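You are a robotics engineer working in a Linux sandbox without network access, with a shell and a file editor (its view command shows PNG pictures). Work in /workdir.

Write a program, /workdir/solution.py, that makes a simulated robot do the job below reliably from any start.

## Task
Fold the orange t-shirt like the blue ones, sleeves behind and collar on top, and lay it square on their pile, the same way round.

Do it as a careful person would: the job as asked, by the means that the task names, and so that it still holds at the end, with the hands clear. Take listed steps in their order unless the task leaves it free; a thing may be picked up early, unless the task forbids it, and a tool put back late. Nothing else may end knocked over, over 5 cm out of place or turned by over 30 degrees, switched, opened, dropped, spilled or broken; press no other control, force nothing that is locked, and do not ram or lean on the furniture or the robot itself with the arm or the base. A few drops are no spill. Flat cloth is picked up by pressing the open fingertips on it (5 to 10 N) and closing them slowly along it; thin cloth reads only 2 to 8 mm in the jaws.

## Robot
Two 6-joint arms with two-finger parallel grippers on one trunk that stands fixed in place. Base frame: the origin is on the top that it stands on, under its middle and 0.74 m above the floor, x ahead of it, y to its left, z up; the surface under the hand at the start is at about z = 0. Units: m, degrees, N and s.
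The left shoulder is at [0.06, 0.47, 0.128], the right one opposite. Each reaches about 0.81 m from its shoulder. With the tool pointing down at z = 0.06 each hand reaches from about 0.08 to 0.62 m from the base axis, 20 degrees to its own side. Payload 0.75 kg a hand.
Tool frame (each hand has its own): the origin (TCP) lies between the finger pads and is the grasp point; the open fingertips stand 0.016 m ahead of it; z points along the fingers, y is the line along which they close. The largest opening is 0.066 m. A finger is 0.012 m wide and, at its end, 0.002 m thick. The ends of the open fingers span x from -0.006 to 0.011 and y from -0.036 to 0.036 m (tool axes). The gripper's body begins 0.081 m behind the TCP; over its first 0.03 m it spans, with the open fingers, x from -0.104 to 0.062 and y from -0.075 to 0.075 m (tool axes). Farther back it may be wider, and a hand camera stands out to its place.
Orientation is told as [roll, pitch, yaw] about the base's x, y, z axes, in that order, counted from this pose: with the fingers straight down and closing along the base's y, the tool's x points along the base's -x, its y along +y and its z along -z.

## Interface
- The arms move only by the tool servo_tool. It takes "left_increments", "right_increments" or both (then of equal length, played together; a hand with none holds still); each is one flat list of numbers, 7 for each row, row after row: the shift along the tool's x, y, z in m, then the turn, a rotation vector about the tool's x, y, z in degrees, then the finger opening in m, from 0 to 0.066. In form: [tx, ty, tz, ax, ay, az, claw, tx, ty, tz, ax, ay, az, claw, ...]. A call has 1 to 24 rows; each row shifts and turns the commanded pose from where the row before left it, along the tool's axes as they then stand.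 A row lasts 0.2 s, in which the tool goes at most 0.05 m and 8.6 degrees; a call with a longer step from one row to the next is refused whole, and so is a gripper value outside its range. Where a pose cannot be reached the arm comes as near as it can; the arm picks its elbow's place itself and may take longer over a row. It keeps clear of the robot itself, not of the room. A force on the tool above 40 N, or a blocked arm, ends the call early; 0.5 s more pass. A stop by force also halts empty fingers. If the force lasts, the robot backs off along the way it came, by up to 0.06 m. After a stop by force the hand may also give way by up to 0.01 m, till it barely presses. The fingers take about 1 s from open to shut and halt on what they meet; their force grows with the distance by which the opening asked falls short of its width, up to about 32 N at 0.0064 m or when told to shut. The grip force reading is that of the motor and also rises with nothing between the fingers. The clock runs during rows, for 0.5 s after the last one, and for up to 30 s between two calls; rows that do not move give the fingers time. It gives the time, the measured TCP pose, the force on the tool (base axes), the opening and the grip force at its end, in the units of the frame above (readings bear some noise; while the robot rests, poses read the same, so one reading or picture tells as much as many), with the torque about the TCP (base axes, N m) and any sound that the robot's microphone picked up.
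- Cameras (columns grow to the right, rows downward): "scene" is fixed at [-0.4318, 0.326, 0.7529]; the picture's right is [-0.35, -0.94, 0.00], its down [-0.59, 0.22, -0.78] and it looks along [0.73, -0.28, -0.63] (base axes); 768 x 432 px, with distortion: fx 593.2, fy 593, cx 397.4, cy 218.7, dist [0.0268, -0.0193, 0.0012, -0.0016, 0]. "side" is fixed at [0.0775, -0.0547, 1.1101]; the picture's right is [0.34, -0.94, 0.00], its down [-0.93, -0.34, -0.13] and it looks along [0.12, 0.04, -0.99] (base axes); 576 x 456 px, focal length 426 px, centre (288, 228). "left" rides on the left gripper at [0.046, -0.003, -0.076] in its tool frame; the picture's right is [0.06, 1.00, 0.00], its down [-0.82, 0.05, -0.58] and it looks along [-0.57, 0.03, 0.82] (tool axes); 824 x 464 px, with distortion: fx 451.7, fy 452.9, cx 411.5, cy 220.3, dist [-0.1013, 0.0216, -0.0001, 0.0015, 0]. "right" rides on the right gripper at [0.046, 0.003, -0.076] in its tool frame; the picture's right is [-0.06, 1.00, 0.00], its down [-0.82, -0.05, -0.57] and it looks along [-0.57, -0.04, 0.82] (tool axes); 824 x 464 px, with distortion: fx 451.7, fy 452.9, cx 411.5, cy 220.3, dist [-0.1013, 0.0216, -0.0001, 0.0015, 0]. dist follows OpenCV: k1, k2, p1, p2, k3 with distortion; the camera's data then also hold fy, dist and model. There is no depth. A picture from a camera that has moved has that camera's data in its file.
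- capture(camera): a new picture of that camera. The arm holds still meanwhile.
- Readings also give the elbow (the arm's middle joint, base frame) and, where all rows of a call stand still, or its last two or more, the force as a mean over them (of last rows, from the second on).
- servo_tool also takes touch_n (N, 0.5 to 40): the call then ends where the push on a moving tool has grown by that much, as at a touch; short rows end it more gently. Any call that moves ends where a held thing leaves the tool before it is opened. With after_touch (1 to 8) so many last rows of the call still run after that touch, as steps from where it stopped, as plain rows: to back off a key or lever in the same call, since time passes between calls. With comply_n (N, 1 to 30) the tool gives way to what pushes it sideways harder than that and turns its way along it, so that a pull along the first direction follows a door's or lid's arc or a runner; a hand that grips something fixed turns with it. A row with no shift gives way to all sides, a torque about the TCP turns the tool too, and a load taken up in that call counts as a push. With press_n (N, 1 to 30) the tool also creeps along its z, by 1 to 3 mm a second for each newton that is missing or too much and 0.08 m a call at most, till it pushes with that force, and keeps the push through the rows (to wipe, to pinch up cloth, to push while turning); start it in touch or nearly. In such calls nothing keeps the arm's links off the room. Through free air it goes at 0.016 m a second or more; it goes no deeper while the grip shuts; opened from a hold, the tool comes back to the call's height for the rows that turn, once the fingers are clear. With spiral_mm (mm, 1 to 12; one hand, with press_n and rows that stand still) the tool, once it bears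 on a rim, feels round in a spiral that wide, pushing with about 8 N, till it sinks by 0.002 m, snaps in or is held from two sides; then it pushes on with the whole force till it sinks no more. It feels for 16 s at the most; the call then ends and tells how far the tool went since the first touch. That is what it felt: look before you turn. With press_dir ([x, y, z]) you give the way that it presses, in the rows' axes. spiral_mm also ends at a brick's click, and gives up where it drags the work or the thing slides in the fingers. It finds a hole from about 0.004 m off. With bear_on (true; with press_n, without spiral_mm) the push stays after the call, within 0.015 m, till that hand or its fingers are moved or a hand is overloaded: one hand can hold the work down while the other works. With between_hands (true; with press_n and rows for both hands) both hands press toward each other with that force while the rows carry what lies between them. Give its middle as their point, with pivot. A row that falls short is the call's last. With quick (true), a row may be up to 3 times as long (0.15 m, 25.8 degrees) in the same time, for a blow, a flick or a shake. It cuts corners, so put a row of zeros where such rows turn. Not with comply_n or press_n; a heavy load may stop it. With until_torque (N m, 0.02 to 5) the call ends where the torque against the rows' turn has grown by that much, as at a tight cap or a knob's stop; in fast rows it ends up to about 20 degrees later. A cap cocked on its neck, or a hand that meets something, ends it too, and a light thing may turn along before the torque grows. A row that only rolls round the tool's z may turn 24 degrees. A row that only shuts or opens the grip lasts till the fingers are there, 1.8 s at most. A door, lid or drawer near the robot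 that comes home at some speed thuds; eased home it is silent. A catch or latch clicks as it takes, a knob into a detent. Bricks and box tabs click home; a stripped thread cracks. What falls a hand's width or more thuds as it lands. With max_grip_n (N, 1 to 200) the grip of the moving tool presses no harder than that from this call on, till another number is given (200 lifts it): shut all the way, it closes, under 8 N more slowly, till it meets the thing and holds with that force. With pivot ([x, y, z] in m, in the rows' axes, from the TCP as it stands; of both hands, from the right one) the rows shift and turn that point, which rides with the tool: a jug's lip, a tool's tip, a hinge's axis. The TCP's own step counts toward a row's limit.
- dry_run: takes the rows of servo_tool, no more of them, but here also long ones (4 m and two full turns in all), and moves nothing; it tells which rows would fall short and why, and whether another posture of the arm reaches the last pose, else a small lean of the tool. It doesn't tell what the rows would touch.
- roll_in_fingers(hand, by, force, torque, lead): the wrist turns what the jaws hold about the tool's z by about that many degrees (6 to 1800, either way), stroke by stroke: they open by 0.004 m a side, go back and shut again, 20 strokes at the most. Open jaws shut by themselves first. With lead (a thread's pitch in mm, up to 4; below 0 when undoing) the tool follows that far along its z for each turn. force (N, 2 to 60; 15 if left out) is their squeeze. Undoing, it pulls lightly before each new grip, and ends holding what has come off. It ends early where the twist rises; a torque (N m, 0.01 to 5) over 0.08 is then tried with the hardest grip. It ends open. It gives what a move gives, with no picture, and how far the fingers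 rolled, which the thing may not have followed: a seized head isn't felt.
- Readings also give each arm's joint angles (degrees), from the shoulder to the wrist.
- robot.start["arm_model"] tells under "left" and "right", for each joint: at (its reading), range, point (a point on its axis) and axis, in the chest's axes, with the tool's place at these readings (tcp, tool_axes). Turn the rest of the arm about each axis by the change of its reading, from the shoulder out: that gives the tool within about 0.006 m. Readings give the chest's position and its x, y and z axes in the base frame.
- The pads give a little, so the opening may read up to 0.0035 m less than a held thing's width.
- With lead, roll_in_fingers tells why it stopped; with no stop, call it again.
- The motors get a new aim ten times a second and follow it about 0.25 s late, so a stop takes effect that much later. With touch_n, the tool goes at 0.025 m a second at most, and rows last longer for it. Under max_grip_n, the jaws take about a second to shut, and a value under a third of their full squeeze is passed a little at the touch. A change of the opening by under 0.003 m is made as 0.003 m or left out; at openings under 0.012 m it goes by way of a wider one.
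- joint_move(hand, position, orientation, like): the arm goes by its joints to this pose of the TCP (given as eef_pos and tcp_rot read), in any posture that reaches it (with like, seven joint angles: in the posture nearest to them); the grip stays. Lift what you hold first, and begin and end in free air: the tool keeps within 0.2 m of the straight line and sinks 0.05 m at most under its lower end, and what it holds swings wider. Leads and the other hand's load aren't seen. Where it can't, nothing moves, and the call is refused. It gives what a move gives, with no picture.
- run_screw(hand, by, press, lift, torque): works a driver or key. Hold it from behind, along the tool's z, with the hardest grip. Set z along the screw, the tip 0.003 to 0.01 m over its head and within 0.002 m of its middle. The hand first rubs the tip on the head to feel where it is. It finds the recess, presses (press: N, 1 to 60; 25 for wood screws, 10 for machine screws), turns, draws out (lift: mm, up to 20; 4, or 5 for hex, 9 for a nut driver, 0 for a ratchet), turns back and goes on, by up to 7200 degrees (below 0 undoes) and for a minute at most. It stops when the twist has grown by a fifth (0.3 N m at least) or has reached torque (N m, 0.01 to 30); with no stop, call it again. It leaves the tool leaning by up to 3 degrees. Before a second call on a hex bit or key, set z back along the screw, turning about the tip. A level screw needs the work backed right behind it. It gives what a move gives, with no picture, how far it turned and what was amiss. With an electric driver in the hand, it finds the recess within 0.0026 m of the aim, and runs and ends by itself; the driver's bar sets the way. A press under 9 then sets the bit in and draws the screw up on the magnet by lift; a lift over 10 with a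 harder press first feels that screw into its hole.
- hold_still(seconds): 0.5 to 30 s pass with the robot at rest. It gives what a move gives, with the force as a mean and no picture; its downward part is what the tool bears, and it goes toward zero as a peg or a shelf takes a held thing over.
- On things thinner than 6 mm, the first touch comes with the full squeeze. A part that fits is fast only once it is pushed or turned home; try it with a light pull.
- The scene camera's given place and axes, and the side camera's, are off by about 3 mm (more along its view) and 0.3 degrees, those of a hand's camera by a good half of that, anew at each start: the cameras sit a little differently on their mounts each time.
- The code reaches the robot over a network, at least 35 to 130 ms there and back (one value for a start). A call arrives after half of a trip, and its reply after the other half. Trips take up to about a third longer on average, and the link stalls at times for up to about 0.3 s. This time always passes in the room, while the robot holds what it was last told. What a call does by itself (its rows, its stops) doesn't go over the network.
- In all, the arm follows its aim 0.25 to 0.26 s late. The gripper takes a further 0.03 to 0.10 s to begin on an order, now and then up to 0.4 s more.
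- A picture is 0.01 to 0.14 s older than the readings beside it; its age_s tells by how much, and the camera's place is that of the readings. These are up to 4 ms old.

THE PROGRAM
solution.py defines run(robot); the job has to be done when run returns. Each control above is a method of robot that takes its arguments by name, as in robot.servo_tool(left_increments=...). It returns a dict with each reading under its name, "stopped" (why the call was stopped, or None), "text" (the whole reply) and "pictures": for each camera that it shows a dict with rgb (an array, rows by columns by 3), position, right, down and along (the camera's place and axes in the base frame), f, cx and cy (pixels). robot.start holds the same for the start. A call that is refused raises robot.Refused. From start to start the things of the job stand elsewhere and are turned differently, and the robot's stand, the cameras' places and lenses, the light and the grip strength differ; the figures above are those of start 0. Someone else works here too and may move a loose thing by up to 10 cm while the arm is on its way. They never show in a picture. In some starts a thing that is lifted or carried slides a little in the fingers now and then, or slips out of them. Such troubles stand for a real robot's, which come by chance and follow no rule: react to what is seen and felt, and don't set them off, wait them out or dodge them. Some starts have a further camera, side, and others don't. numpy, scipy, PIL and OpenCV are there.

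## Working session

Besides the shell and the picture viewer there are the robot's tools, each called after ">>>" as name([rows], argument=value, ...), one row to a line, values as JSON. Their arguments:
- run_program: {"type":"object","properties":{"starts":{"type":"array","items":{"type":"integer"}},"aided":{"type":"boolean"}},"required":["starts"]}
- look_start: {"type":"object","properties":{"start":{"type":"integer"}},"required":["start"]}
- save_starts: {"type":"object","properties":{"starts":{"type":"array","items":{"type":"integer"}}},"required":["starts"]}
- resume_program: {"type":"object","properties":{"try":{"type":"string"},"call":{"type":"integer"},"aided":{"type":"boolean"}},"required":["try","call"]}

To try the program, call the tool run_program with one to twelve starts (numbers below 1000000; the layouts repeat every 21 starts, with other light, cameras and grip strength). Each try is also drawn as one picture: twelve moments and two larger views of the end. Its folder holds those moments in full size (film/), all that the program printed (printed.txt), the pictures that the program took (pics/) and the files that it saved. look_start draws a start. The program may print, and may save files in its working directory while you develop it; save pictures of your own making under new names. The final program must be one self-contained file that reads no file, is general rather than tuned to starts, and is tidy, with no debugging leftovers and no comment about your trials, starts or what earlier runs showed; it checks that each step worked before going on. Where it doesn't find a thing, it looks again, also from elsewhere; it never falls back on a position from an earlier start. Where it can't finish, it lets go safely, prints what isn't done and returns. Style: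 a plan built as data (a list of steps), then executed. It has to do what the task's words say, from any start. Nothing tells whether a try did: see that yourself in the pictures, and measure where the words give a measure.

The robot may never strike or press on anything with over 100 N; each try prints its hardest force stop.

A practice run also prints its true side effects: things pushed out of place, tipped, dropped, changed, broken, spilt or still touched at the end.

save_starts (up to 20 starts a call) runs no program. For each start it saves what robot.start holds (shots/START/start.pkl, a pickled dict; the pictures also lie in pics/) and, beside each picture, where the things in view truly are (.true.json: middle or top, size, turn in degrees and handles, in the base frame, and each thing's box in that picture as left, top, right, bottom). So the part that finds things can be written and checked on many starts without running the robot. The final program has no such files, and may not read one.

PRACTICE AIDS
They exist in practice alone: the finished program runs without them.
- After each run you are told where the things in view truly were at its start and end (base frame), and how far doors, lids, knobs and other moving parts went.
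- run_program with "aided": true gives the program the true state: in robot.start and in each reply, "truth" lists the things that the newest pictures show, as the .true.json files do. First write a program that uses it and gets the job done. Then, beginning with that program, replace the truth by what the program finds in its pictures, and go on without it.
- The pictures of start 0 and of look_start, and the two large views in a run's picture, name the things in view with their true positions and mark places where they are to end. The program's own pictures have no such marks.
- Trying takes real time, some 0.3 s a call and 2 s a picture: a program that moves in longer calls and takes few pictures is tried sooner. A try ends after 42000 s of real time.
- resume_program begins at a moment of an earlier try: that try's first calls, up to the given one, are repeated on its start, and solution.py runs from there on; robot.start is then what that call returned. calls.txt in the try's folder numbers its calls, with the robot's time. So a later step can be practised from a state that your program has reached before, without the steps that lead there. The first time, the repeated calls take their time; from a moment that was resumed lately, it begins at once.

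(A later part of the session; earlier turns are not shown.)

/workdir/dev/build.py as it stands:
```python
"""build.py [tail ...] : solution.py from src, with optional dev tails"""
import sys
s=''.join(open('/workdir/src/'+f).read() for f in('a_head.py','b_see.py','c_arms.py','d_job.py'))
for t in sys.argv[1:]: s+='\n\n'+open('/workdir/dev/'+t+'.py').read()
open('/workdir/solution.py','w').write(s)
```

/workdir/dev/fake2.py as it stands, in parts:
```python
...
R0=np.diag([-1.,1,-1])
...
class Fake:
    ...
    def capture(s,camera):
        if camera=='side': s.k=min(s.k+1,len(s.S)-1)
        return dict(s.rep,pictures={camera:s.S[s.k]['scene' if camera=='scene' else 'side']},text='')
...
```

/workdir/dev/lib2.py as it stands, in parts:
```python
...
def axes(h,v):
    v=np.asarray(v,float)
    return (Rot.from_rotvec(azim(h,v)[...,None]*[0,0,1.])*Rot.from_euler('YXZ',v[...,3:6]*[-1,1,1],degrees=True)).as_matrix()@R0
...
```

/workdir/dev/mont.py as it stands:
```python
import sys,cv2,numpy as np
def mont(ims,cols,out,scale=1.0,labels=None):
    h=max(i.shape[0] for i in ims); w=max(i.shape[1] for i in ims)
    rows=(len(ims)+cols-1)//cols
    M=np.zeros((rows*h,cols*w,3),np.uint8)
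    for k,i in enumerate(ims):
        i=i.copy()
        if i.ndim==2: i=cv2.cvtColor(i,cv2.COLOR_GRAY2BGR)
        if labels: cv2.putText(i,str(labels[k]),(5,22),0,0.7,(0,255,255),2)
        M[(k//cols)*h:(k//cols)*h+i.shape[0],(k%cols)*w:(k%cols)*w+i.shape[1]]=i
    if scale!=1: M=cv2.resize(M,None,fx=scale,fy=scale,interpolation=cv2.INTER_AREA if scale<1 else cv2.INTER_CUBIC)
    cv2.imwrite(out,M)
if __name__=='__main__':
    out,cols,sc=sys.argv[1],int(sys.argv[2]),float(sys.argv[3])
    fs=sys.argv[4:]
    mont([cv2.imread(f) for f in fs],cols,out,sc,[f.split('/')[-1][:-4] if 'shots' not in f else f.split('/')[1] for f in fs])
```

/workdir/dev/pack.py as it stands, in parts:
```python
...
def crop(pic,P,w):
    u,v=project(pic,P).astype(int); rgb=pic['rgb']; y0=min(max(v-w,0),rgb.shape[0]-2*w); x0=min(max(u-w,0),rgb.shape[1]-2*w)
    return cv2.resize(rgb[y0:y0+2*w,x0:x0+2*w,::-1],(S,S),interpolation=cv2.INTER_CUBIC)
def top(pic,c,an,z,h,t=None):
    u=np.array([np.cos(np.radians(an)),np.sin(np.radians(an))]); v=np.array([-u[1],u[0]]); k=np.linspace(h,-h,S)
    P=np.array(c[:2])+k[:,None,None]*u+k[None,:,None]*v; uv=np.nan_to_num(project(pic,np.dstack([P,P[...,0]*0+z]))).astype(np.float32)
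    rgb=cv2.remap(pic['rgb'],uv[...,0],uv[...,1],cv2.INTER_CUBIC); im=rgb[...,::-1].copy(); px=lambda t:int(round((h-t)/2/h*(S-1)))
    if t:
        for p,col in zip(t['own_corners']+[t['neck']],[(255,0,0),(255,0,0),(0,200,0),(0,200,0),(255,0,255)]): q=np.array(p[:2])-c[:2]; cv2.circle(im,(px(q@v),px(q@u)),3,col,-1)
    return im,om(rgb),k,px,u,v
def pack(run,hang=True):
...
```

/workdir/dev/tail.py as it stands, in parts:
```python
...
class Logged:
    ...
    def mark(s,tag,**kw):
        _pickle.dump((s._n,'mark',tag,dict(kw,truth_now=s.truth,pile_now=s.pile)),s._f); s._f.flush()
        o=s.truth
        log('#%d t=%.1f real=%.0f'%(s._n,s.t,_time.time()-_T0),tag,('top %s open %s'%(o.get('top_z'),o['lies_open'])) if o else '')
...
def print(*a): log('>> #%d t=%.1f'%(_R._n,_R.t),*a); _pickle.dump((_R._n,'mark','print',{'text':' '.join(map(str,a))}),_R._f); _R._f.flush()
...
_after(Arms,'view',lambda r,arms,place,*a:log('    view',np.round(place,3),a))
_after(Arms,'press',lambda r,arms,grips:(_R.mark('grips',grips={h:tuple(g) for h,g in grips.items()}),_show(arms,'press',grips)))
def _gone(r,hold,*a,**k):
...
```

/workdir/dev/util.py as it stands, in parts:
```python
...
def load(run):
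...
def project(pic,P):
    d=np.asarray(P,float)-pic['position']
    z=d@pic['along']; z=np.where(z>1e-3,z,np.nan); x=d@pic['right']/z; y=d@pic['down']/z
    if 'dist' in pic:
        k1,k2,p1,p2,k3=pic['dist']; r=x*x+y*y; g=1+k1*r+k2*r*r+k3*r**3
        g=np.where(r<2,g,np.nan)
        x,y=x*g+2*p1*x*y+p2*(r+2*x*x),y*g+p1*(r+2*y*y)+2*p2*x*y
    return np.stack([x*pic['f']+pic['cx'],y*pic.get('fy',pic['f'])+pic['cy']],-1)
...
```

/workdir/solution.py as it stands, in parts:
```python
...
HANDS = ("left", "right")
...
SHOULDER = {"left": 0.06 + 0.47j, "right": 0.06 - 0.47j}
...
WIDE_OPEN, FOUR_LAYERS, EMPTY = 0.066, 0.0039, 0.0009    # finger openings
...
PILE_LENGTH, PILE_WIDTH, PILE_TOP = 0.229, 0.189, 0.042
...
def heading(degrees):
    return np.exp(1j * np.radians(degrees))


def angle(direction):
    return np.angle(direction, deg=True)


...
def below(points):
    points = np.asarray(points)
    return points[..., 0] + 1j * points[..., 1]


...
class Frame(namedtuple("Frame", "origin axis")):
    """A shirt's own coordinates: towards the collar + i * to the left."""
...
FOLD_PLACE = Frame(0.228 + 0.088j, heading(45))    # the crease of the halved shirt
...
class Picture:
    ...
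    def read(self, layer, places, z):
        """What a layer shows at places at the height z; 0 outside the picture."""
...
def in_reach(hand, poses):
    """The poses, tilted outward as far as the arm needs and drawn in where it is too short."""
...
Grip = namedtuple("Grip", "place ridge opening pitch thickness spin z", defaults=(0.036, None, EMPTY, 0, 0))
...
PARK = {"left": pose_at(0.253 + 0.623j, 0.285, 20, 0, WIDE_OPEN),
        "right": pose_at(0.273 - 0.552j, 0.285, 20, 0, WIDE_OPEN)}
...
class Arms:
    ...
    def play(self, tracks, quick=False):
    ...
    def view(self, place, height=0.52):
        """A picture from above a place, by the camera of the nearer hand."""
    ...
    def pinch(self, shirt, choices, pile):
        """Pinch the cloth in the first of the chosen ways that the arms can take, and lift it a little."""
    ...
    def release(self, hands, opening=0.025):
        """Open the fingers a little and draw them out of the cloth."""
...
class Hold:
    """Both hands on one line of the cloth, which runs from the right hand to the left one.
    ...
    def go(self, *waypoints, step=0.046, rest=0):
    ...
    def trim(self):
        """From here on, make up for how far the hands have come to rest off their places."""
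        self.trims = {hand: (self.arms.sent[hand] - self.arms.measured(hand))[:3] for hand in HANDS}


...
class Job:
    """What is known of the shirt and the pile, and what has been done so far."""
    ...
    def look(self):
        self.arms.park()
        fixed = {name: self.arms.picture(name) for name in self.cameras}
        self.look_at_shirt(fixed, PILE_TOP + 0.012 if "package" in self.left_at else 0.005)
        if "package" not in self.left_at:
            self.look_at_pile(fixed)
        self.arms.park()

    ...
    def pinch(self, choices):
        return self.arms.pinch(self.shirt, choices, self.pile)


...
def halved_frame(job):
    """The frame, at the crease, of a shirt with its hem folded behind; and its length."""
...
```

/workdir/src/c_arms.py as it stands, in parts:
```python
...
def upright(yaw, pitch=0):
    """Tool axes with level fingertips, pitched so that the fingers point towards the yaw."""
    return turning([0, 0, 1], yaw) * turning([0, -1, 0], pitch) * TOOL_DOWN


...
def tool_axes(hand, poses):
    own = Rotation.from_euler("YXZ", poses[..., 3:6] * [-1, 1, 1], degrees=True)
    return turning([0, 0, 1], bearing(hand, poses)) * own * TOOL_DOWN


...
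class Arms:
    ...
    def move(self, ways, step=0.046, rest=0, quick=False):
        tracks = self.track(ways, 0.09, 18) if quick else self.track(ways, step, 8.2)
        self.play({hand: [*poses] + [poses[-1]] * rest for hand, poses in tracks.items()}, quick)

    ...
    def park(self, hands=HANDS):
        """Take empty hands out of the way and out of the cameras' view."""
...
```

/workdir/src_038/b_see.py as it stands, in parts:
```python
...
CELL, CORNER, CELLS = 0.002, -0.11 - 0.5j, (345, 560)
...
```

View /workdir/view/a.png

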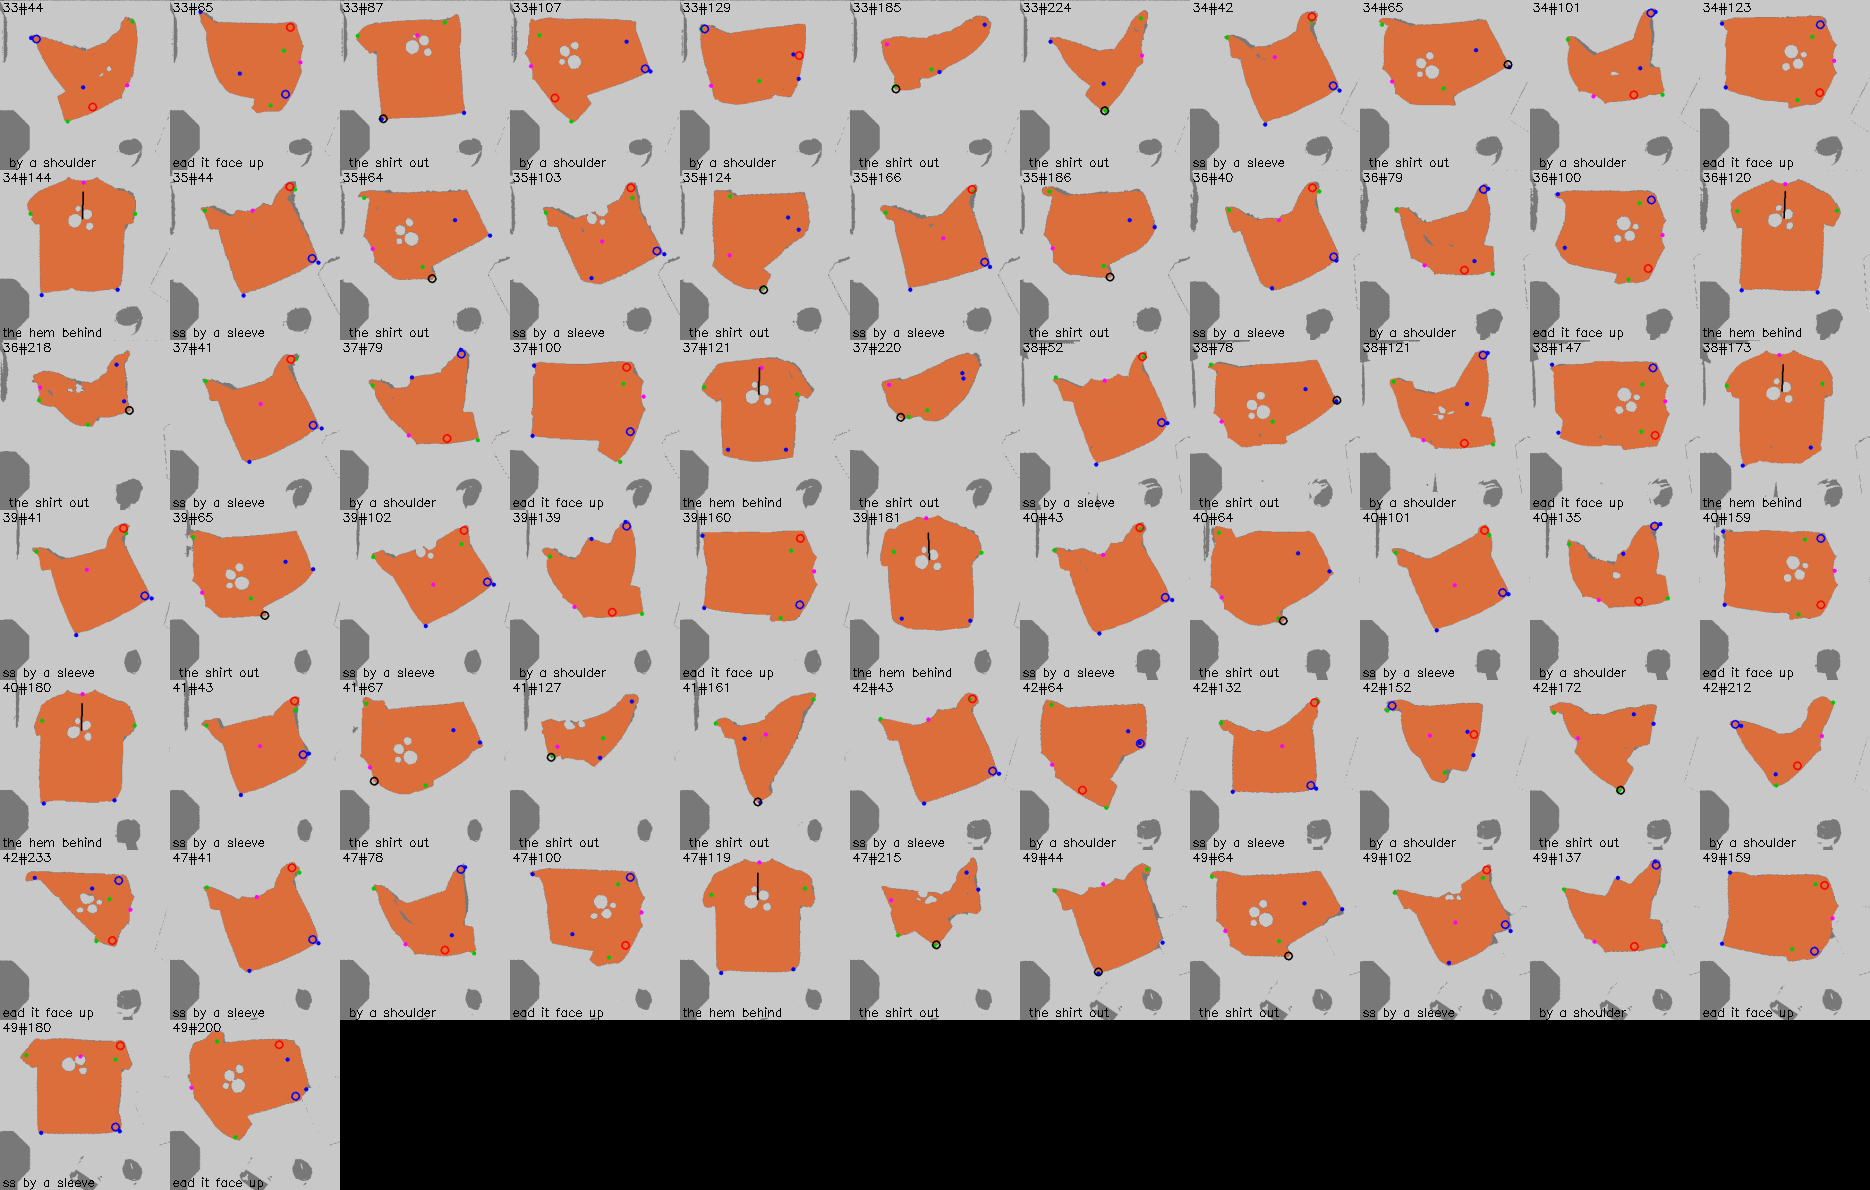

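```bash
cd /workdir; cat > dev/zb.py <<'E'
RUN=int(_os.getcwd().split('/')[-1].split('_')[0]) if '_start' in _os.getcwd() else 0
def ways_of(target,length,table,limit=.8):
    across=np.arange(-.2,.1,.002); way=[]
    for along,left,right,z,lr,rr in table:
        furthest=across[np.argmax(abs(target(along+length/2+1j*across)-SHOULDER['left'])<limit)]
        left=max(left,furthest); direction=angle(target.axis)+np.degrees(np.arcsin((left-right)/length)); half=length/2*heading(direction)
        middle=target(along+length/2+1j*left)-half
        lr*=np.clip((0.74-abs(middle+half-SHOULDER["left"]))/0.14,0,1)
        way.append((middle,direction,PILE_TOP+z,lr,rr))
    return way
V={}
def bench(job,v):
    frame,length=halved_frame(job); W=v.get('W',.095)
    c0,c1=v.get('c0',.02),max(length-v.get('c1',.064),.158)
    hold=Hold(job.arms,job.pinch([{"left":Grip(frame(c1+1j*W),frame.axis,v.get('wl',.04),-17,FOUR_LAYERS),"right":Grip(frame(c0+1j*W),frame.axis,v.get('wr',.048),26,FOUR_LAYERS)}]),floor=PILE_TOP+.02)
    hold.length+=v.get('taut',.018); target=Frame(job.pile((c0+c1-length)/2),job.pile.axis)
    hold.go((hold.middle-.06j*frame.axis,hold.direction,.2),*ways_of(target,hold.length,[v.get('over',(.018,.1,.1,.32,0,0))]),rest=v.get('rest',1)); hold.trim()
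    job.left_at={'package':job.pile.origin}
    for step,table in v['path']:
        way=ways_of(target,hold.length,table)
        if step: hold.go(*way,step=step)
        else:
            old=job.arms.move; job.arms.move=lambda ways,*a:job.arms.play({h:in_reach(h,p[3::4]) for h,p in ways.items()},True)
            hold.go(*way); job.arms.move=old
    job.arms.release(HANDS,v.get('open',.025))
def close_up(job):
    h='right'; out=job.pile.origin-SHOULDER[h]
    job.arms.view(job.pile.origin,.3); _R.mark('close')
def _run(robot):
    job=Job(robot); job.cameras=['side','scene']; job.left_at={'crease':FOLD_PLACE.origin}
    for h in HANDS: job.arms.sent[h]=PARK[h].copy()
    job.arms.astray.clear()
    job.look(); t=robot.pile
    if t: job.pile=Frame(below(t['centre']),heading(t['yaw']+90))
    print('lay it on the pile')
    try: bench(job,V[max(k for k in V if k<=RUN)])
    except Trouble as e: log('TROUBLE',e); job.arms.release(HANDS)
    job.look(); close_up(job)
E
cat > dev/zv.py <<'E'
END=[(0.005,.04,.04,.06,-35,-5),(0.005,.068,.078,.022,-45,-10)]
V[0]=dict(path=[(.025,[(.018,.05,.05,.29,0,0),(.018,-.03,-.06,.235,0,0),(.018,-.03,-.12,.17,0,0),(.015,-.03,-.1,.14,0,0),(.01,0,-.02,.11,-15,0)]+END)])
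E
python3 dev/build.py tail zb zv; python3 -c "import ast;ast.parse(open('solution.py').read())"; rm -f log.txt log.pkl
```

```text
(no output)
```

>>> resume_program(try="038_start47", call=140, aided=true)

```text
start 47: the program crashed; ended at 209 s after 12 calls; force stops 0; side effects: child tee is still touched; picture: runs/039_start47/film.png
truly, at the start (base frame, m): orange t-shirt middle [0.237, 0.173, 0.028], its own corners (two of the hem, then the upper outer ends) [[0.193, 0.146, 0.002], [0.218, 0.202, 0.002], [0.182, 0.226, 0.01], [0.246, 0.104, 0.001]], the middle of its top edge [0.298, 0.187, 0.016], 20% lying open; folded blue t-shirt middle [0.24, -0.265, 0.031], turned -90.0 degrees; folded blue t-shirt middle [0.239, -0.263, 0.01], turned -92.0 degrees; shallow washing basket middle [0.48, 0.65, 0.03], turned -90.0 degrees
truly, at the end (base frame, m): orange t-shirt middle [0.278, 0.161, 0.007], its own corners (two of the hem, then the upper outer ends) [[0.242, 0.326, 0.006], [0.444, 0.121, 0.012], [0.416, 0.047, 0.001], [0.158, 0.309, 0.001]], the middle of its top edge [0.363, 0.229, 0.007], 51% lying open; shallow washing basket middle [0.48, 0.65, 0.03], turned -90.0 degrees; folded blue t-shirt middle [0.239, -0.263, 0.01], turned -92.0 degrees; folded blue t-shirt middle [0.24, -0.265, 0.031], turned -90.0 degrees
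Traceback (most recent call last):
  File "<string>", line 66, in run
  File "solution.py", line 1199, in _run
    try: bench(job,V[max(k for k in V if k<=RUN)])
         ~~~~~^^^^^^^^^^^^^^^^^^^^^^^^^^^^^^^^^^^^
  File "solution.py", line 1178, in bench
    hold=Hold(job.arms,job.pinch([{"left":Grip(frame(c1+1j*W),frame.axis,v.get('wl',.04),-17,FOUR_LAYERS),"right":Grip(frame(c0+1j*W),frame.axis,v.get('wr',.048),26,FOUR_LAYERS)}]),floor=PILE_TOP+.02)
                       ~~~~~~~~~^^^^^^^^^^^^^^^^^^^^^^^^^^^^^^^^^^^^^^^^^^^^^^^^^^^^^^^^^^^^^^^^^^^^^^^^^^^^^^^^^^^^^^^^^^^^^^^^^^^^^^^^^^^^^^^^^^^^^^^^^^^^^^^^^^^^^^^^^^^^^^^^^^^^
  File "solution.py", line 781, in pinch
    return self.arms.pinch(self.shirt, choices, self.pile)
           ~~~~~~~~~~~~~~~^^^^^^^^^^^^^^^^^^^^^^^^^^^^^^^^
  File "solution.py", line 603, in pinch
    self.gather(grips)
    ~~~~~~~~~~~^^^^^^^
  File "solution.py", line 614, in gather
    self.press(grips, force)
    ~~~~~~~~~~^^^^^^^^^^^^^^
  File "<string>", line 38, in new
TypeError: <lambda>() takes 3 positional arguments but 4 were given
```

```bash
cd /workdir; sed -i "s/_after(Arms,'press',lambda r,arms,grips:/_after(Arms,'press',lambda r,arms,grips,force:/" dev/tail.py; python3 dev/build.py tail zb zv; cat runs/039_start47/log.txt | head -20; ls runs | tail -3
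```

```text
#2 t=199.2 real=1284 look top 0.027 open 0.52
    pile (0.236-0.265j) 1.7 True err (-4-0j) 1.7
>> #2 t=199.2 lay it on the pile
    shift -2j agree 0.98
    shift (-6-4j) agree 0.97
Traceback (most recent call last):
  File "<string>", line 66, in run
  File "solution.py", line 1199, in _run
    try: bench(job,V[max(k for k in V if k<=RUN)])
         ~~~~~^^^^^^^^^^^^^^^^^^^^^^^^^^^^^^^^^^^^
  File "solution.py", line 1178, in bench
    hold=Hold(job.arms,job.pinch([{"left":Grip(frame(c1+1j*W),frame.axis,v.get('wl',.04),-17,FOUR_LAYERS),"right":Grip(frame(c0+1j*W),frame.axis,v.get('wr',.048),26,FOUR_LAYERS)}]),floor=PILE_TOP+.02)
                       ~~~~~~~~~^^^^^^^^^^^^^^^^^^^^^^^^^^^^^^^^^^^^^^^^^^^^^^^^^^^^^^^^^^^^^^^^^^^^^^^^^^^^^^^^^^^^^^^^^^^^^^^^^^^^^^^^^^^^^^^^^^^^^^^^^^^^^^^^^^^^^^^^^^^^^^^^^^^^
  File "solution.py", line 781, in pinch
    return self.arms.pinch(self.shirt, choices, self.pile)
           ~~~~~~~~~~~~~~~^^^^^^^^^^^^^^^^^^^^^^^^^^^^^^^^
  File "solution.py", line 603, in pinch
    self.gather(grips)
    ~~~~~~~~~~~^^^^^^^
  File "solution.py", line 614, in gather
038_start47
038_start49
039_start47
```

>>> resume_program(try="038_start47", call=140, aided=true)

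```text
start 47: the program ran to its end; ended at 238 s after 30 calls; force stops 0; side effects: none; picture: runs/040_start47/film.png
truly, at the start (base frame, m): orange t-shirt middle [0.237, 0.173, 0.028], its own corners (two of the hem, then the upper outer ends) [[0.193, 0.146, 0.002], [0.218, 0.202, 0.002], [0.182, 0.226, 0.01], [0.246, 0.104, 0.001]], the middle of its top edge [0.298, 0.187, 0.016], 20% lying open; folded blue t-shirt middle [0.24, -0.265, 0.031], turned -90.0 degrees; folded blue t-shirt middle [0.239, -0.263, 0.01], turned -92.0 degrees; shallow washing basket middle [0.48, 0.65, 0.03], turned -90.0 degrees
truly, at the end (base frame, m): orange t-shirt middle [0.252, -0.259, 0.058], its own corners (two of the hem, then the upper outer ends) [[0.305, -0.242, 0.053], [0.35, -0.257, 0.043], [0.312, -0.247, 0.043], [0.234, -0.287, 0.045]], the middle of its top edge [0.341, -0.249, 0.08], 27% lying open; folded blue t-shirt middle [0.24, -0.265, 0.031], turned -90.0 degrees; folded blue t-shirt middle [0.239, -0.263, 0.01], turned -92.0 degrees; shallow washing basket middle [0.48, 0.65, 0.03], turned -90.0 degrees
```

```bash
cd /workdir; cat runs/040_start47/log.txt | cut -c1-170; cat > dev/zp.py <<'E'
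"""zp.py out.png run... : the bench's packages from the side camera, the scene camera and the hand's"""
from pack import *
ims=[];labs=[]
for run in [x for a in sys.argv[2:] for x in sorted(glob.glob('/workdir/runs/'+a+'*'))]:
    r=pack(run,False); last={}
    for n,name,kw,d in load(run):
        if name!='mark': last.update(d.get('pictures') or {})
        elif kw=='look': p=d['pile_now']
        elif kw=='close': c=last['right']['rgb'][...,::-1]; c=cv2.resize(c[:,150:614+60][::-1,::-1],(S,S),interpolation=cv2.INTER_AREA)
    ims+=[r[-2][1],r[-1][1],c]; labs+=[run.split('/')[-1][:3],'','']
mont(ims,6,sys.argv[1],1,labs)
E
cd dev; python3 zp.py /workdir/view/b.png 040; python3 zlog.py '040*'
```

```text
#2 t=199.2 real=2 look top 0.027 open 0.52
    pile (0.238-0.266j) 0.6 True err (-2-1j) 0.6
>> #2 t=199.2 lay it on the pile
    shift (-2-2j) agree 0.98
    shift (-6-4j) agree 0.97
#11 t=207.9 real=33 grips top 0.027 open 0.52
    press #11 t=207.9 left [0.26  0.263 0.005] [ -0. -17.  88.] err [ 3. -0. 12.] F [-4.0, 5.3, 22.1] op 0.0394 1.7
    press #11 t=207.9 right [0.154 0.175 0.009] [ 26. -19. -34.] err [ 2.  1. 14.] F [0.6, 5.3, 8.0] op 0.0477 0.1
#16 t=214.0 real=127 grips top 0.028 open 0.49
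    press #16 t=214.0 left [0.258 0.265 0.006] [ -1. -17.  87.] err [1. 1. 9.] F [-0.2, 1.3, 15.1] op 0.0482 0.3
    hold #19 t=221.7 left [ 0.309 -0.17   0.36 ] [ 67. -15.  63.] err [-7. -5. -2.] F [-5.6, 7.2, -3.1] op 0.0044 33.2
    hold #19 t=221.7 right [ 0.161 -0.162  0.361] [  6. -26. -73.] err [ 4.  3. -1.] F [4.1, 10.1, 7.9] op 0.0042 32.7
#20 t=221.7 real=220 hang top 0.386 open 0.11
    hold #22 t=228.2 left [ 0.293 -0.194  0.064] [ 39. -19.  60.] err [-18.  -2.  -2.] F [-10.5, 14.7, -0.2] op 0.0042 33.1
    hold #22 t=228.2 right [ 0.141 -0.196  0.066] [ -6. -28. -78.] err [ 1. -6.  1.] F [2.2, -8.4, 0.1] op 0.004 32.6
#23 t=228.2 real=311 hang top 0.096 open 0.25
#28 t=233.8 real=352 look top 0.096 open 0.27
    pile (0.24-0.265j) 0.0 True err 0j 0.0
    view (0.24-0.265j) (0.3,)
#30 t=238.0 real=355 close top 0.096 open 0.27
47 #28 ('top', 0.096, 'open', 0.27) b [[103, 103, 98, 96, 90], [-79, -92, -105, -95, -16]] a [[107, 111, 122, 130, 106], [-97, -93, -85, -76, -57]] box (104, -109) (134, -99)
040_start47 2 pile ( 240 -265) 0 est err (  -2   -1) 0.6
   #12   l (  21  526) z   5 op 3.3 g32.9  r ( -87  440) z   7 op 4.4 g32.9
   #18   l (  11  533) z  16 op 5.1 g33.0  r ( -87  433) z   8 op 4.4 g32.7
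   #19   l (  69   95) z 359 op 4.4 g33.2  r ( -79  103) z 360 op 4.2 g32.7
   #21   l (  53   63) z  67 op 4.2 g33.2  r ( -98   59) z  75 op 4.0 g32.8
   #22   l (  53   71) z  63 op 4.2 g33.1  r ( -99   69) z  66 op 4.0 g32.6
   end: centre (  12    6) neck ( 101   16) corners ['(  65   23)', '( 110    8)', '(  72   18)', '(  -6  -22)'] top 0.096
```

View /workdir/view/b.png

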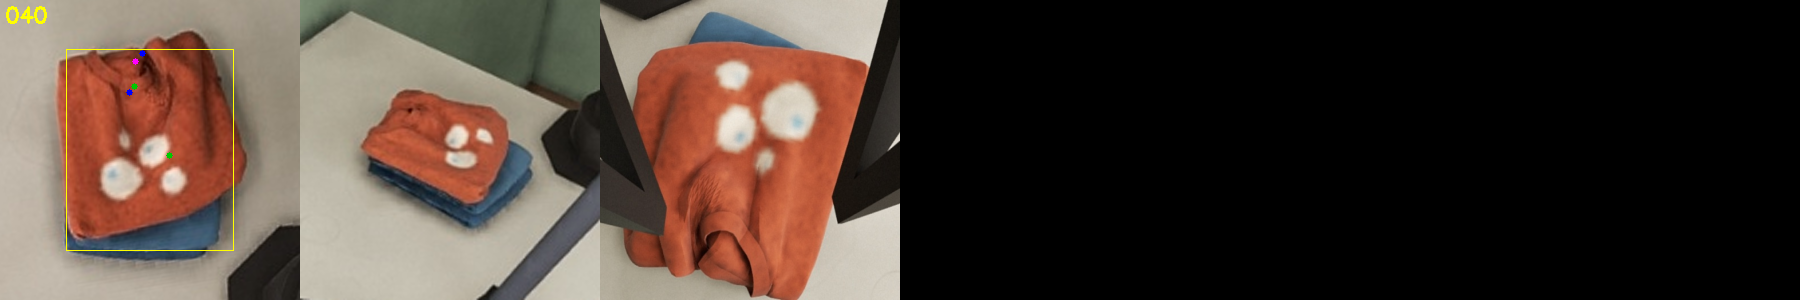

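```bash
cd /workdir; ls runs/040_start47/film; tail -32 runs/040_start47/calls.txt | cut -c1-100; cat dev/film.py
```

```text
00_199s.png
01_199s.png
02_199s.png
03_199s.png
04_210s.png
05_222s.png
06_222s.png
07_222s.png
08_228s.png
09_234s.png
10_234s.png
11_238s.png
139 199.1 s capture
140 199.2 s capture
141 199.3 s capture
142 199.5 s capture
143 199.9 s dry_run
144 200.0 s dry_run
145 202.7 s servo_tool
146 204.3 s servo_tool
147 204.5 s capture
148 204.6 s capture
149 205.5 s servo_tool
150 206.3 s servo_tool
151 207.9 s servo_tool
152 210.1 s servo_tool
153 210.9 s servo_tool
154 212.3 s servo_tool
155 213.2 s servo_tool
156 214.0 s servo_tool
157 216.3 s servo_tool
158 217.1 s servo_tool
159 221.7 s servo_tool
160 221.8 s capture
161 227.3 s servo_tool
162 228.2 s servo_tool
163 228.3 s capture
164 229.5 s servo_tool
165 230.9 s servo_tool
166 233.8 s servo_tool
167 233.9 s capture
168 234.0 s capture
169 238.0 s servo_tool
170 238.1 s capture
"""film.py out.png cols run... : close views of each mark"""
import sys; sys.path.insert(0,'/workdir/dev')
from util import *
def om(rgb): f=rgb.astype(float); return (f[...,0]-f[...,1])/(f.sum(-1)+30)>.17
S=360
def near(rgb,w):
    ys,xs=np.nonzero(om(rgb))
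    if not len(xs): return cv2.resize(rgb[...,::-1],(S,S))
    cx,cy=int(np.median(xs)),int(np.median(ys)); y0=min(max(cy-w,0),rgb.shape[0]-2*w); x0=min(max(cx-w,0),rgb.shape[1]-2*w)
    return cv2.resize(rgb[y0:y0+2*w,x0:x0+2*w,::-1],(S,S),interpolation=cv2.INTER_CUBIC)
def film(run,skip=('begin','strip')):
    last={}; out=[]
    for n,name,kw,d in load(run):
        if name!='mark': last.update(d.get('pictures') or {}); continue
        if kw in skip: continue
        if kw.startswith('close'): out.append((kw,near(last['right']['rgb'],232))); continue
        if kw.startswith('hang'): out.append((kw,near(last['scene']['rgb'],140))); continue
        t=d.get('truth_now'); c=t['centre']; h=.17 if kw.startswith(('done','package')) else .29; res=2*h/S
        im=cv2.resize(ortho(last['side'],c[2],res,(c[0]-h,c[0]+h),(c[1]-h,c[1]+h)),(S,S))
        for p,col in zip(t['own_corners']+[t['neck']],[(255,0,0),(255,0,0),(0,200,0),(0,200,0),(255,0,255)]): cv2.circle(im,(int((c[1]+h-p[1])/res),int((c[0]+h-p[0])/res)),3,col,-1)
        if kw.startswith('done'):
            pl=[o for o in d.get('pile',[])] or [(.232,-.139,28)]
            x,y,an=pl[0]; u=np.array([np.cos(np.radians(an)),np.sin(np.radians(an))]); v=np.array([-u[1],u[0]]); k=np.linspace(.16,-.16,S)
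            P=np.array([x,y])+k[:,None,None]*u+k[None,:,None]*v; uv=project(last['side'],np.dstack([P,P[...,0]*0+.055])).astype(np.float32)
            rgb=cv2.remap(last['side']['rgb'],uv[...,0],uv[...,1],cv2.INTER_CUBIC); m=om(rgb); im=rgb[...,::-1].copy(); px=lambda t:int(round((.16-t)/.32*(S-1)))
            cv2.rectangle(im,(px(.0945),px(.1145)),(px(-.0945),px(-.1145)),(0,255,255),1)
            for p,col in zip(t['own_corners']+[t['neck']],[(255,0,0),(255,0,0),(0,200,0),(0,200,0),(255,0,255)]): q=np.array(p[:2])-[x,y]; cv2.circle(im,(px(q@v),px(q@u)),3,col,-1)
            ex=lambda r:(k[r].max(),k[r].min()) if r.any() else (np.nan,np.nan)
            print(run,kw,'top',t.get('top_z'),'open',t['lies_open'],'\n  b',np.array([ex(m[px(a)]) for a in(.08,.04,0,-.04,-.08)]).T.round(3).tolist(),'\n  a',np.array([ex(m[:,px(a)]) for a in(.07,.035,0,-.035,-.07)]).T.round(3).tolist())
        out.append((kw,im))
        if kw.startswith(('done','package','strip')): out.append((kw,near(last['scene']['rgb'],95 if kw[0]!='s' else 140)))
    return out
if __name__=='__main__':
    r=sum([film(x) for x in sys.argv[3:]],[]); mont([x[1] for x in r],int(sys.argv[2]),sys.argv[1],1,[x[0] for x in r])
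```

View /workdir/runs/040_start47/film.png

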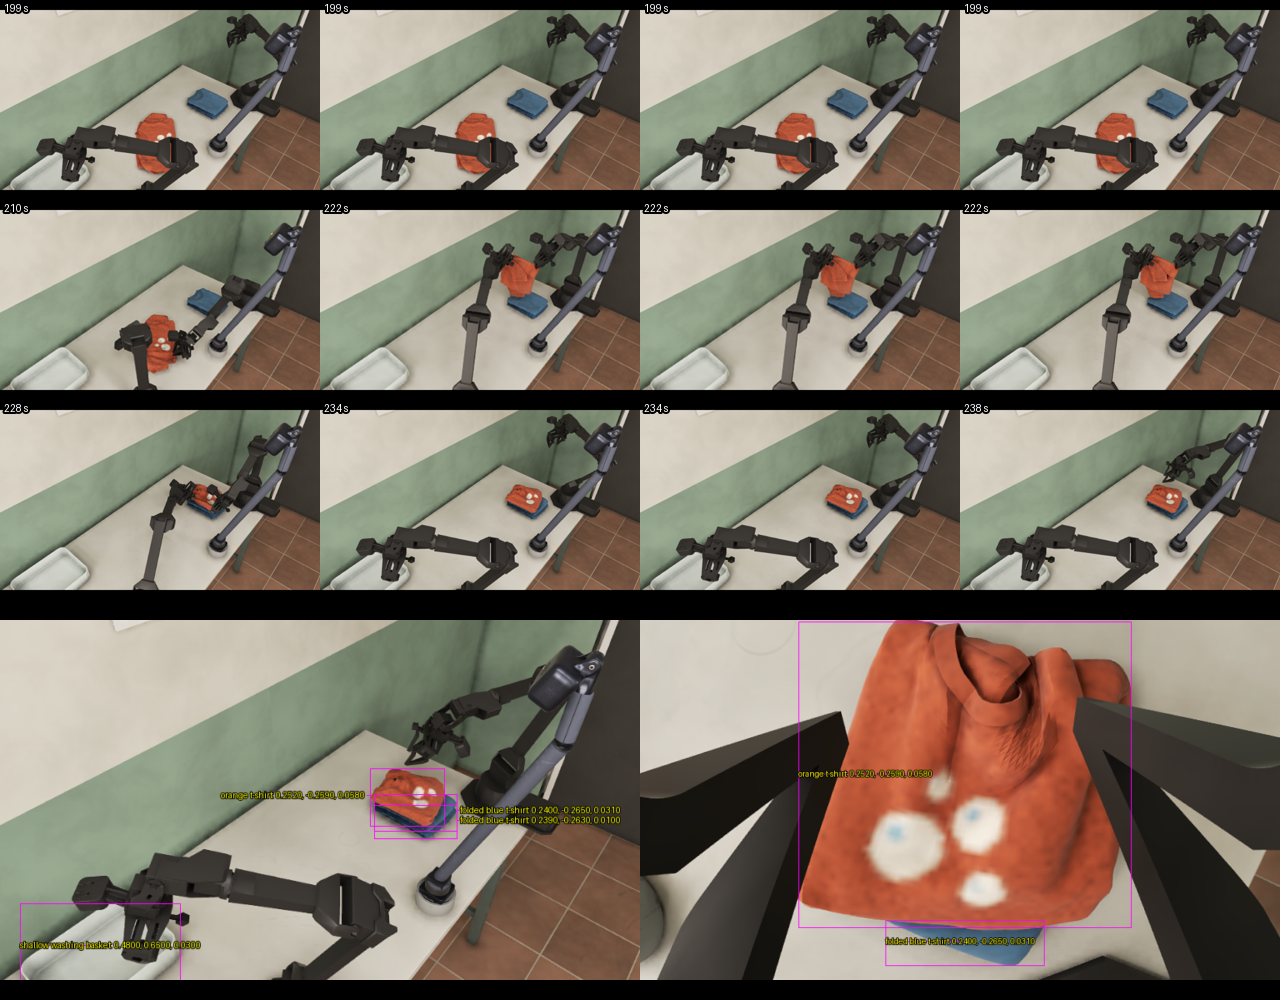

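```bash
cd /workdir; cat > dev/hang.py <<'E'
"""hang.py out.png run... : the scene camera's view of each hang of the last step"""
import sys,glob; sys.path.insert(0,'/workdir/dev')
from util import *
from pack import om
ims=[];labs=[];S=380
for run in [x for a in sys.argv[2:] for x in sorted(glob.glob('/workdir/runs/'+a+'*'))]:
    last={}; z=False
    for n,name,kw,d in load(run):
        if name!='mark': last.update(d.get('pictures') or {}); continue
        if kw=='print' and not d['text'].startswith(' '): z=d['text'].startswith('lay it on')
        if kw=='look': p=d['pile'][0]
        if kw=='hang' and z:
            pic=last['scene']; P=np.array([p.real,p.imag+.04,.17]); u,v=project(pic,P).astype(int); w=int(.2*pic['f']/np.linalg.norm(P-pic['position']))
            rgb=cv2.copyMakeBorder(pic['rgb'],400,400,400,400,0); ims.append(cv2.resize(rgb[v+400-w:v+400+w,u+400-w:u+400+w,::-1],(S,S),interpolation=cv2.INTER_CUBIC)); labs.append(run.split('/')[-1]+' #%d'%n)
mont(ims,5,sys.argv[1],1,labs)
E
cd dev; python3 hang.py /workdir/view/a.png 040 038_start34 038_start39 038_start47 038_start36
```

```text
(no output)
```

View /workdir/view/a.png

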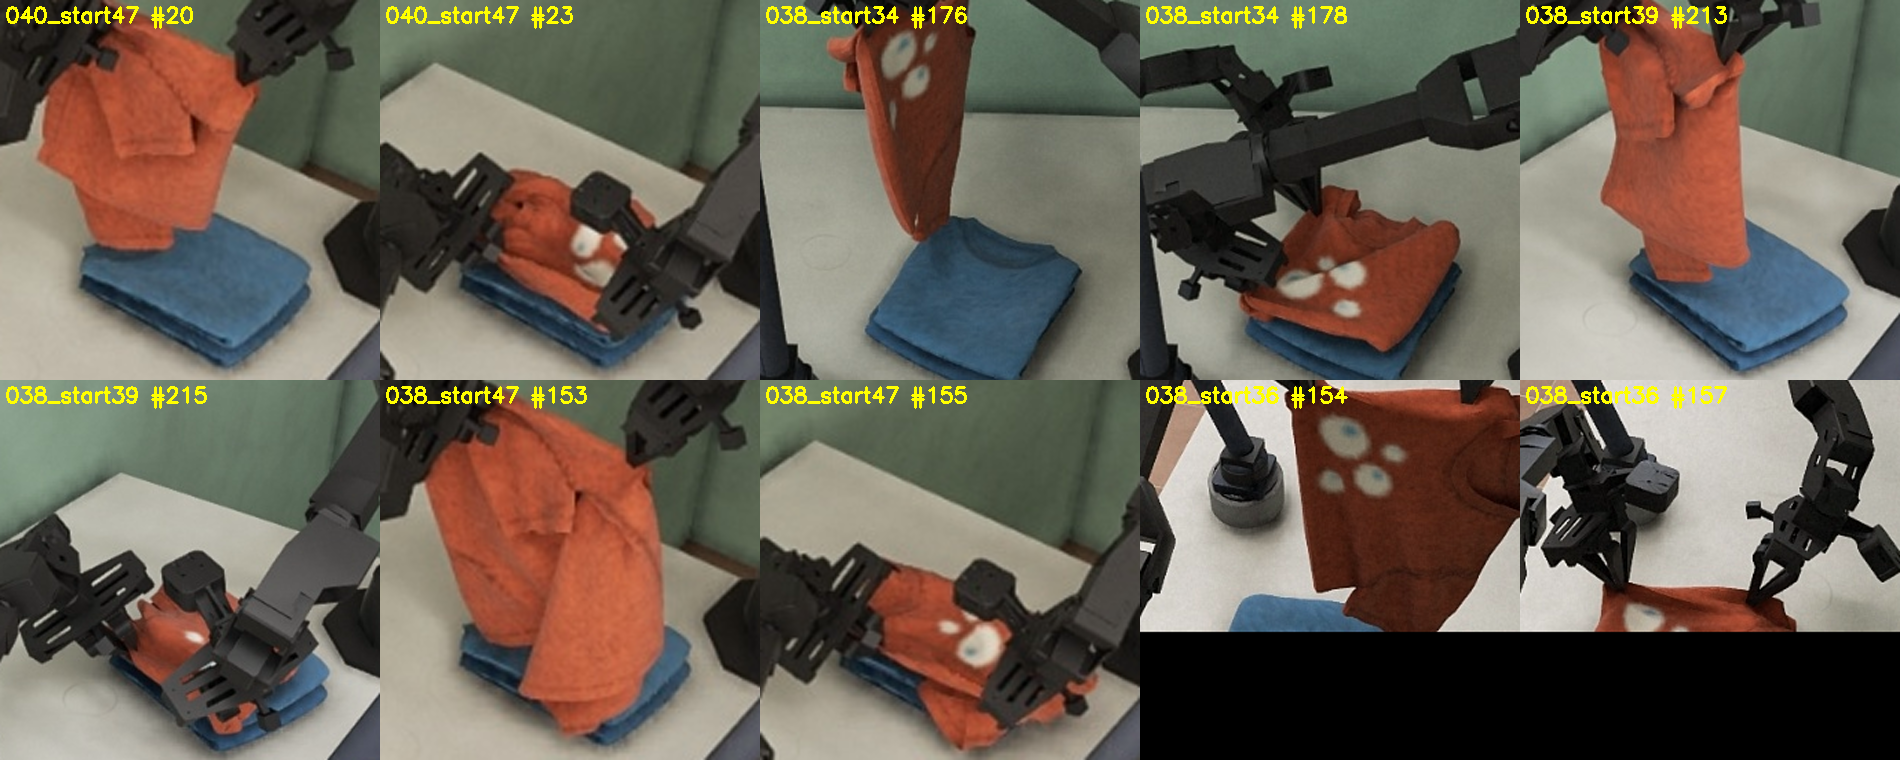

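```bash
cd /workdir; cat > dev/zh.py <<'E'
def _run(robot):
    v=V[max(k for k in V if k<=RUN)]
    job=Job(robot); job.cameras=['side','scene']; arms=job.arms; job.pile=Frame(.24-.265j,1+0j); job.left_at={'package':job.pile.origin}
    for h in HANDS: arms.sent[h][6]=0
    arms.astray.clear()
    _R.mark('look',seen=np.ones(CELLS,np.int8)*100,pile=tuple(job.pile),left_at={}) if 0 else None
    hold=Hold(arms,{'left':Grip(0,1,0,-17),'right':Grip(0,1,0,26)},floor=PILE_TOP+.02); hold.length=v.get('length',.148)
    for h,p in zip(HANDS,(-17,26)):
        closing=below(tool_axes(h,arms.sent[h]).apply([0,1,0])); hold.axes[h]=upright(180*round((angle(closing)-90)/180),p)
    target=Frame(job.pile(-.0215),job.pile.axis); _R.mark('begin')
    try:
        for step,table in v['path']:
            way=ways_of(target,hold.length,table,v.get('limit',.8))
            if step: hold.go(*way,step=step)
            else:
                old=arms.move; arms.move=lambda ways,*a:arms.play({h:in_reach(h,p[3::4]) for h,p in ways.items()},True)
                hold.go(*way); arms.move=old
    except Trouble as e: log('TROUBLE',e)
    arms.release(HANDS,v.get('open',.025)); arms.park()
    robot.capture(camera='scene'); robot.capture(camera='side'); arms.move({}) if 0 else None
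    _R.mark('end'); close_up(job)
E
cat > dev/zv.py <<'E'
END=[(0.008,.04,.04,.06,-35,-5),(0.008,.07,.08,.022,-45,-10)]
V[0]=dict(path=[(.046,[(.018,.16,.16,.33,0,0)]),(0,[(.018,.09,.09,.31,0,0),(.018,-.03,-.03,.24,0,0),(.018,-.03,-.03,.15,0,0),(.012,0,0,.11,0,0)]),(.025,END)])
E
cat > dev/zq.py <<'E'
"""zq.py out.png run... : the hang bench's moments and package"""
from pack import *
ims=[];labs=[];pl=(.24,-.265,0)
for run in [x for a in sys.argv[2:] for x in sorted(glob.glob('/workdir/runs/'+a+'*'))]:
    last={}; row=[]; hang=[]; lab=run.split('/')[-1][:3]
    for n,name,kw,d in load(run):
        if name!='mark': last.update(d.get('pictures') or {}); continue
        if kw=='hang': hang.append(crop(last['scene'],[.24,-.25,.1],85))
        if kw=='end':
            t=d['truth_now']; im,m,k,px,u,v=top(last['side'],pl,0,.055,.17,t); cv2.rectangle(im,(px(.0945),px(.1145)),(px(-.0945),px(-.1145)),(0,255,255),1)
            ex=lambda r:(round(1000*k[r].max()),round(1000*k[r].min())) if r.any() else (0,0)
            print(lab,'top',t.get('top_z'),'open',t['lies_open'],'neck',np.round(1000*(np.array(t['neck'][:2])-pl[:2])),'b',np.array([ex(m[px(a)]) for a in(.08,.04,0,-.04,-.08)]).T.tolist(),'a',np.array([ex(m[:,px(a)]) for a in(.07,.035,0,-.035,-.07)]).T.tolist())
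            row+=[im,crop(last['scene'],[.24,-.265,.05],70)]
        if kw=='close': row.append(cv2.resize(last['right']['rgb'][:,170:654,::-1],(S,S),interpolation=cv2.INTER_AREA))
    hang=([hang[0]*0]*3+hang)[-3:]; ims+=hang+row; labs+=[lab]+['']*5
mont(ims,6,sys.argv[1],1,labs)
E
python3 dev/build.py tail zb zh zv; cat dev/fake2.py | head -60
```

```text
"""dry check of solution.py: a kinematic stand-in that shows a series of still states"""
import sys,os,time; sys.path.insert(0,'/workdir/dev')
from util import *
from scipy.spatial.transform import Rotation as Rot
R0=np.diag([-1.,1,-1])
def states(spec):
    out=[]
    for run,tags in spec:
        last={}
        for k,name,kw,d in load('/workdir/runs/'+run):
            if name!='mark': last.update(d.get('pictures') or {})
            if name=='start' and 'start' in tags or name=='mark' and kw in tags: out.append(dict(last))
    return out
class Fake:
    class Refused(Exception): pass
    def __init__(s,S):
        s.S=S; s.k=-1; s.rep=dict(pickle.load(open('/workdir/shots/7/start.pkl','rb'))); s.start=dict(s.rep); s.rep['pictures']={}
        s.P={h:(np.array(s.rep[h+'_eef_pos']),Rot.from_euler('xyz',s.rep[h+'_tcp_rot'],degrees=True).as_matrix()@R0) for h in('left','right')}
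    def capture(s,camera):
        if camera=='side': s.k=min(s.k+1,len(s.S)-1)
        return dict(s.rep,pictures={camera:s.S[s.k]['scene' if camera=='scene' else 'side']},text='')
    def dry_run(s,**kw): return {'text':'every row is in reach','stopped':None}
    def joint_move(s,hand,position,orientation,like):
        print('   resync',np.array(position)-s.P[hand][0]); s.P[hand]=np.array(position),Rot.from_euler('xyz',orientation,degrees=True).as_matrix()@R0; return dict(s.rep,text='',stopped=None)
    def servo_tool(s,**kw):
        r=dict(s.rep,text='',stopped=None,pictures={})
        for h in s.P:
            if h+'_increments' not in kw: continue
            p,R=s.P[h]; rows=np.reshape(kw[h+'_increments'],(-1,7)); k=3 if kw.get('quick') else 1
            assert np.isfinite(rows).all() and np.linalg.norm(rows[:,:3],axis=1).max()<=.05*k and np.linalg.norm(rows[:,3:6],axis=1).max()<=8.6*k and len(rows)<=24,rows
            for w in rows: p=p+R@w[:3]; R=R@Rot.from_rotvec(w[3:6],degrees=True).as_matrix()
            s.P[h]=p,R; q=p-[0,0,.02*np.hypot(p[0]-.06,abs(p[1]-(.47 if h=='left' else -.47)))]
            r[h+'_eef_pos']=list(q); r[h+'_tcp_rot']=list(Rot.from_matrix(R@R0).as_euler('xyz',degrees=True)); r[h+'_opening']=max(.003,w[6]); r[h+'_wrist_force']=[0,0,12. if q[2]<.015 else 0]; r[h+'_gripper_force']=30
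        r['time']=s.rep['time']+.5+.2*len(rows); s.rep=r; return r
if __name__=='__main__':
    S=states([('007_start7',('start','lay1','two0')),('007_start1',('two1',)),('007_start7',('two2',)),('029_start7',('half',)),('035_start7',('done',))])
    D="/tmp/999_start0"; os.makedirs(D,exist_ok=True); f=Fake(S); os.chdir(D); sys.path.insert(0,'/workdir'); import solution; t=time.process_time(); solution.run(f); print('cpu',time.process_time()-t); print(open('log.txt').read())
```

```bash
cd /workdir; cat > dev/fake3.py <<'E'
from fake2 import *
last={}
for k,name,kw,d in load('/workdir/runs/040_start47'):
    if name!='mark': last.update(d.get('pictures') or {})
    if k==20 and name=='capture': rep=d; pics=dict(last)
f=Fake([pics]); f.k=0; f.rep=dict(rep,pictures={}); f.start=dict(rep)
f.P={h:(np.array(f.rep[h+'_eef_pos']),Rot.from_euler('xyz',f.rep[h+'_tcp_rot'],degrees=True).as_matrix()@R0) for h in('left','right')}
old=f.servo_tool
def st(**kw):
    print({k:(len(v)//7 if k!='quick' else v) for k,v in kw.items()}); return old(**kw)
f.servo_tool=st
D="/tmp/%s_start0"%(sys.argv[1:]+['999'])[0]; os.makedirs(D,exist_ok=True); os.chdir(D); sys.path.insert(0,'/workdir'); import solution; solution.run(f); print(open('log.txt').read())
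E
python3 dev/fake3.py
```

```text
Traceback (most recent call last):
  File "/workdir/dev/fake3.py", line 7, in <module>
    f.P={h:(np.array(f.rep[h+'_eef_pos']),Rot.from_euler('xyz',f.rep[h+'_tcp_rot'],degrees=True).as_matrix()@R0) for h in('left','right')}
                     ~~~~~^^^^^^^^^^^^^^
KeyError: 'left_eef_pos'
```

```bash
cd /workdir; sed -i "s/if k==20 and name=='capture': rep=d; pics=dict(last)/if k==19 and name=='servo_tool': rep=dict(d,pictures={}); pics=dict(last)/" dev/fake3.py; python3 dev/fake3.py
```

```text
{'left_increments': 4, 'right_increments': 4, 'quick': False}
{'left_increments': 5, 'right_increments': 5, 'quick': True}
{'left_increments': 7, 'right_increments': 7, 'quick': False}
{'left_increments': 1, 'right_increments': 1, 'quick': False}
{'left_increments': 4, 'right_increments': 4, 'quick': False}
{'left_increments': 11, 'right_increments': 11, 'quick': True}
{'right_increments': 16, 'quick': True}
#0 t=221.7 real=0 begin top 0.386 open 0.12
  !! #1 servo_tool: 
    hold #1 t=223.0 left [ 0.31  -0.105  0.372] [ 57. -16.  66.] err [0. 0. 0.] F [0, 0, 0] op 0.003 30
    hold #1 t=223.0 right [ 0.162 -0.105  0.372] [  8. -25. -73.] err [0. 0. 0.] F [0, 0, 0] op 0.003 30
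#2 t=223.0 real=0 hang top 0.386 open 0.12
  !! #3 servo_tool: 
    hold #3 t=224.5 left [ 0.304 -0.265  0.152] [ 72. -16.  71.] err [-0. -0.  0.] F [0, 0, 0] op 0.003 30
    hold #3 t=224.5 right [ 0.156 -0.265  0.152] [ 12. -23. -62.] err [-0. -0.  0.] F [0, 0, 0] op 0.003 30
#4 t=224.5 real=0 hang top 0.386 open 0.12
  !! #5 servo_tool: 
    hold #5 t=226.4 left [ 0.3   -0.195  0.064] [ 41. -20.  65.] err [-0. -0.  0.] F [0, 0, 0] op 0.003 30
    hold #5 t=226.4 right [ 0.153 -0.185  0.064] [ -3. -28. -74.] err [-0. -0. -0.] F [0, 0, 0] op 0.003 30
#6 t=226.4 real=0 hang top 0.386 open 0.12
  !! #7 servo_tool: 
  !! #8 servo_tool: 
  !! #9 servo_tool: 
#11 t=231.1 real=0 end top 0.386 open 0.12
  !! #12 servo_tool: 
    view (0.24-0.265j) (0.3,)
#13 t=234.8 real=0 close top 0.386 open 0.12
```

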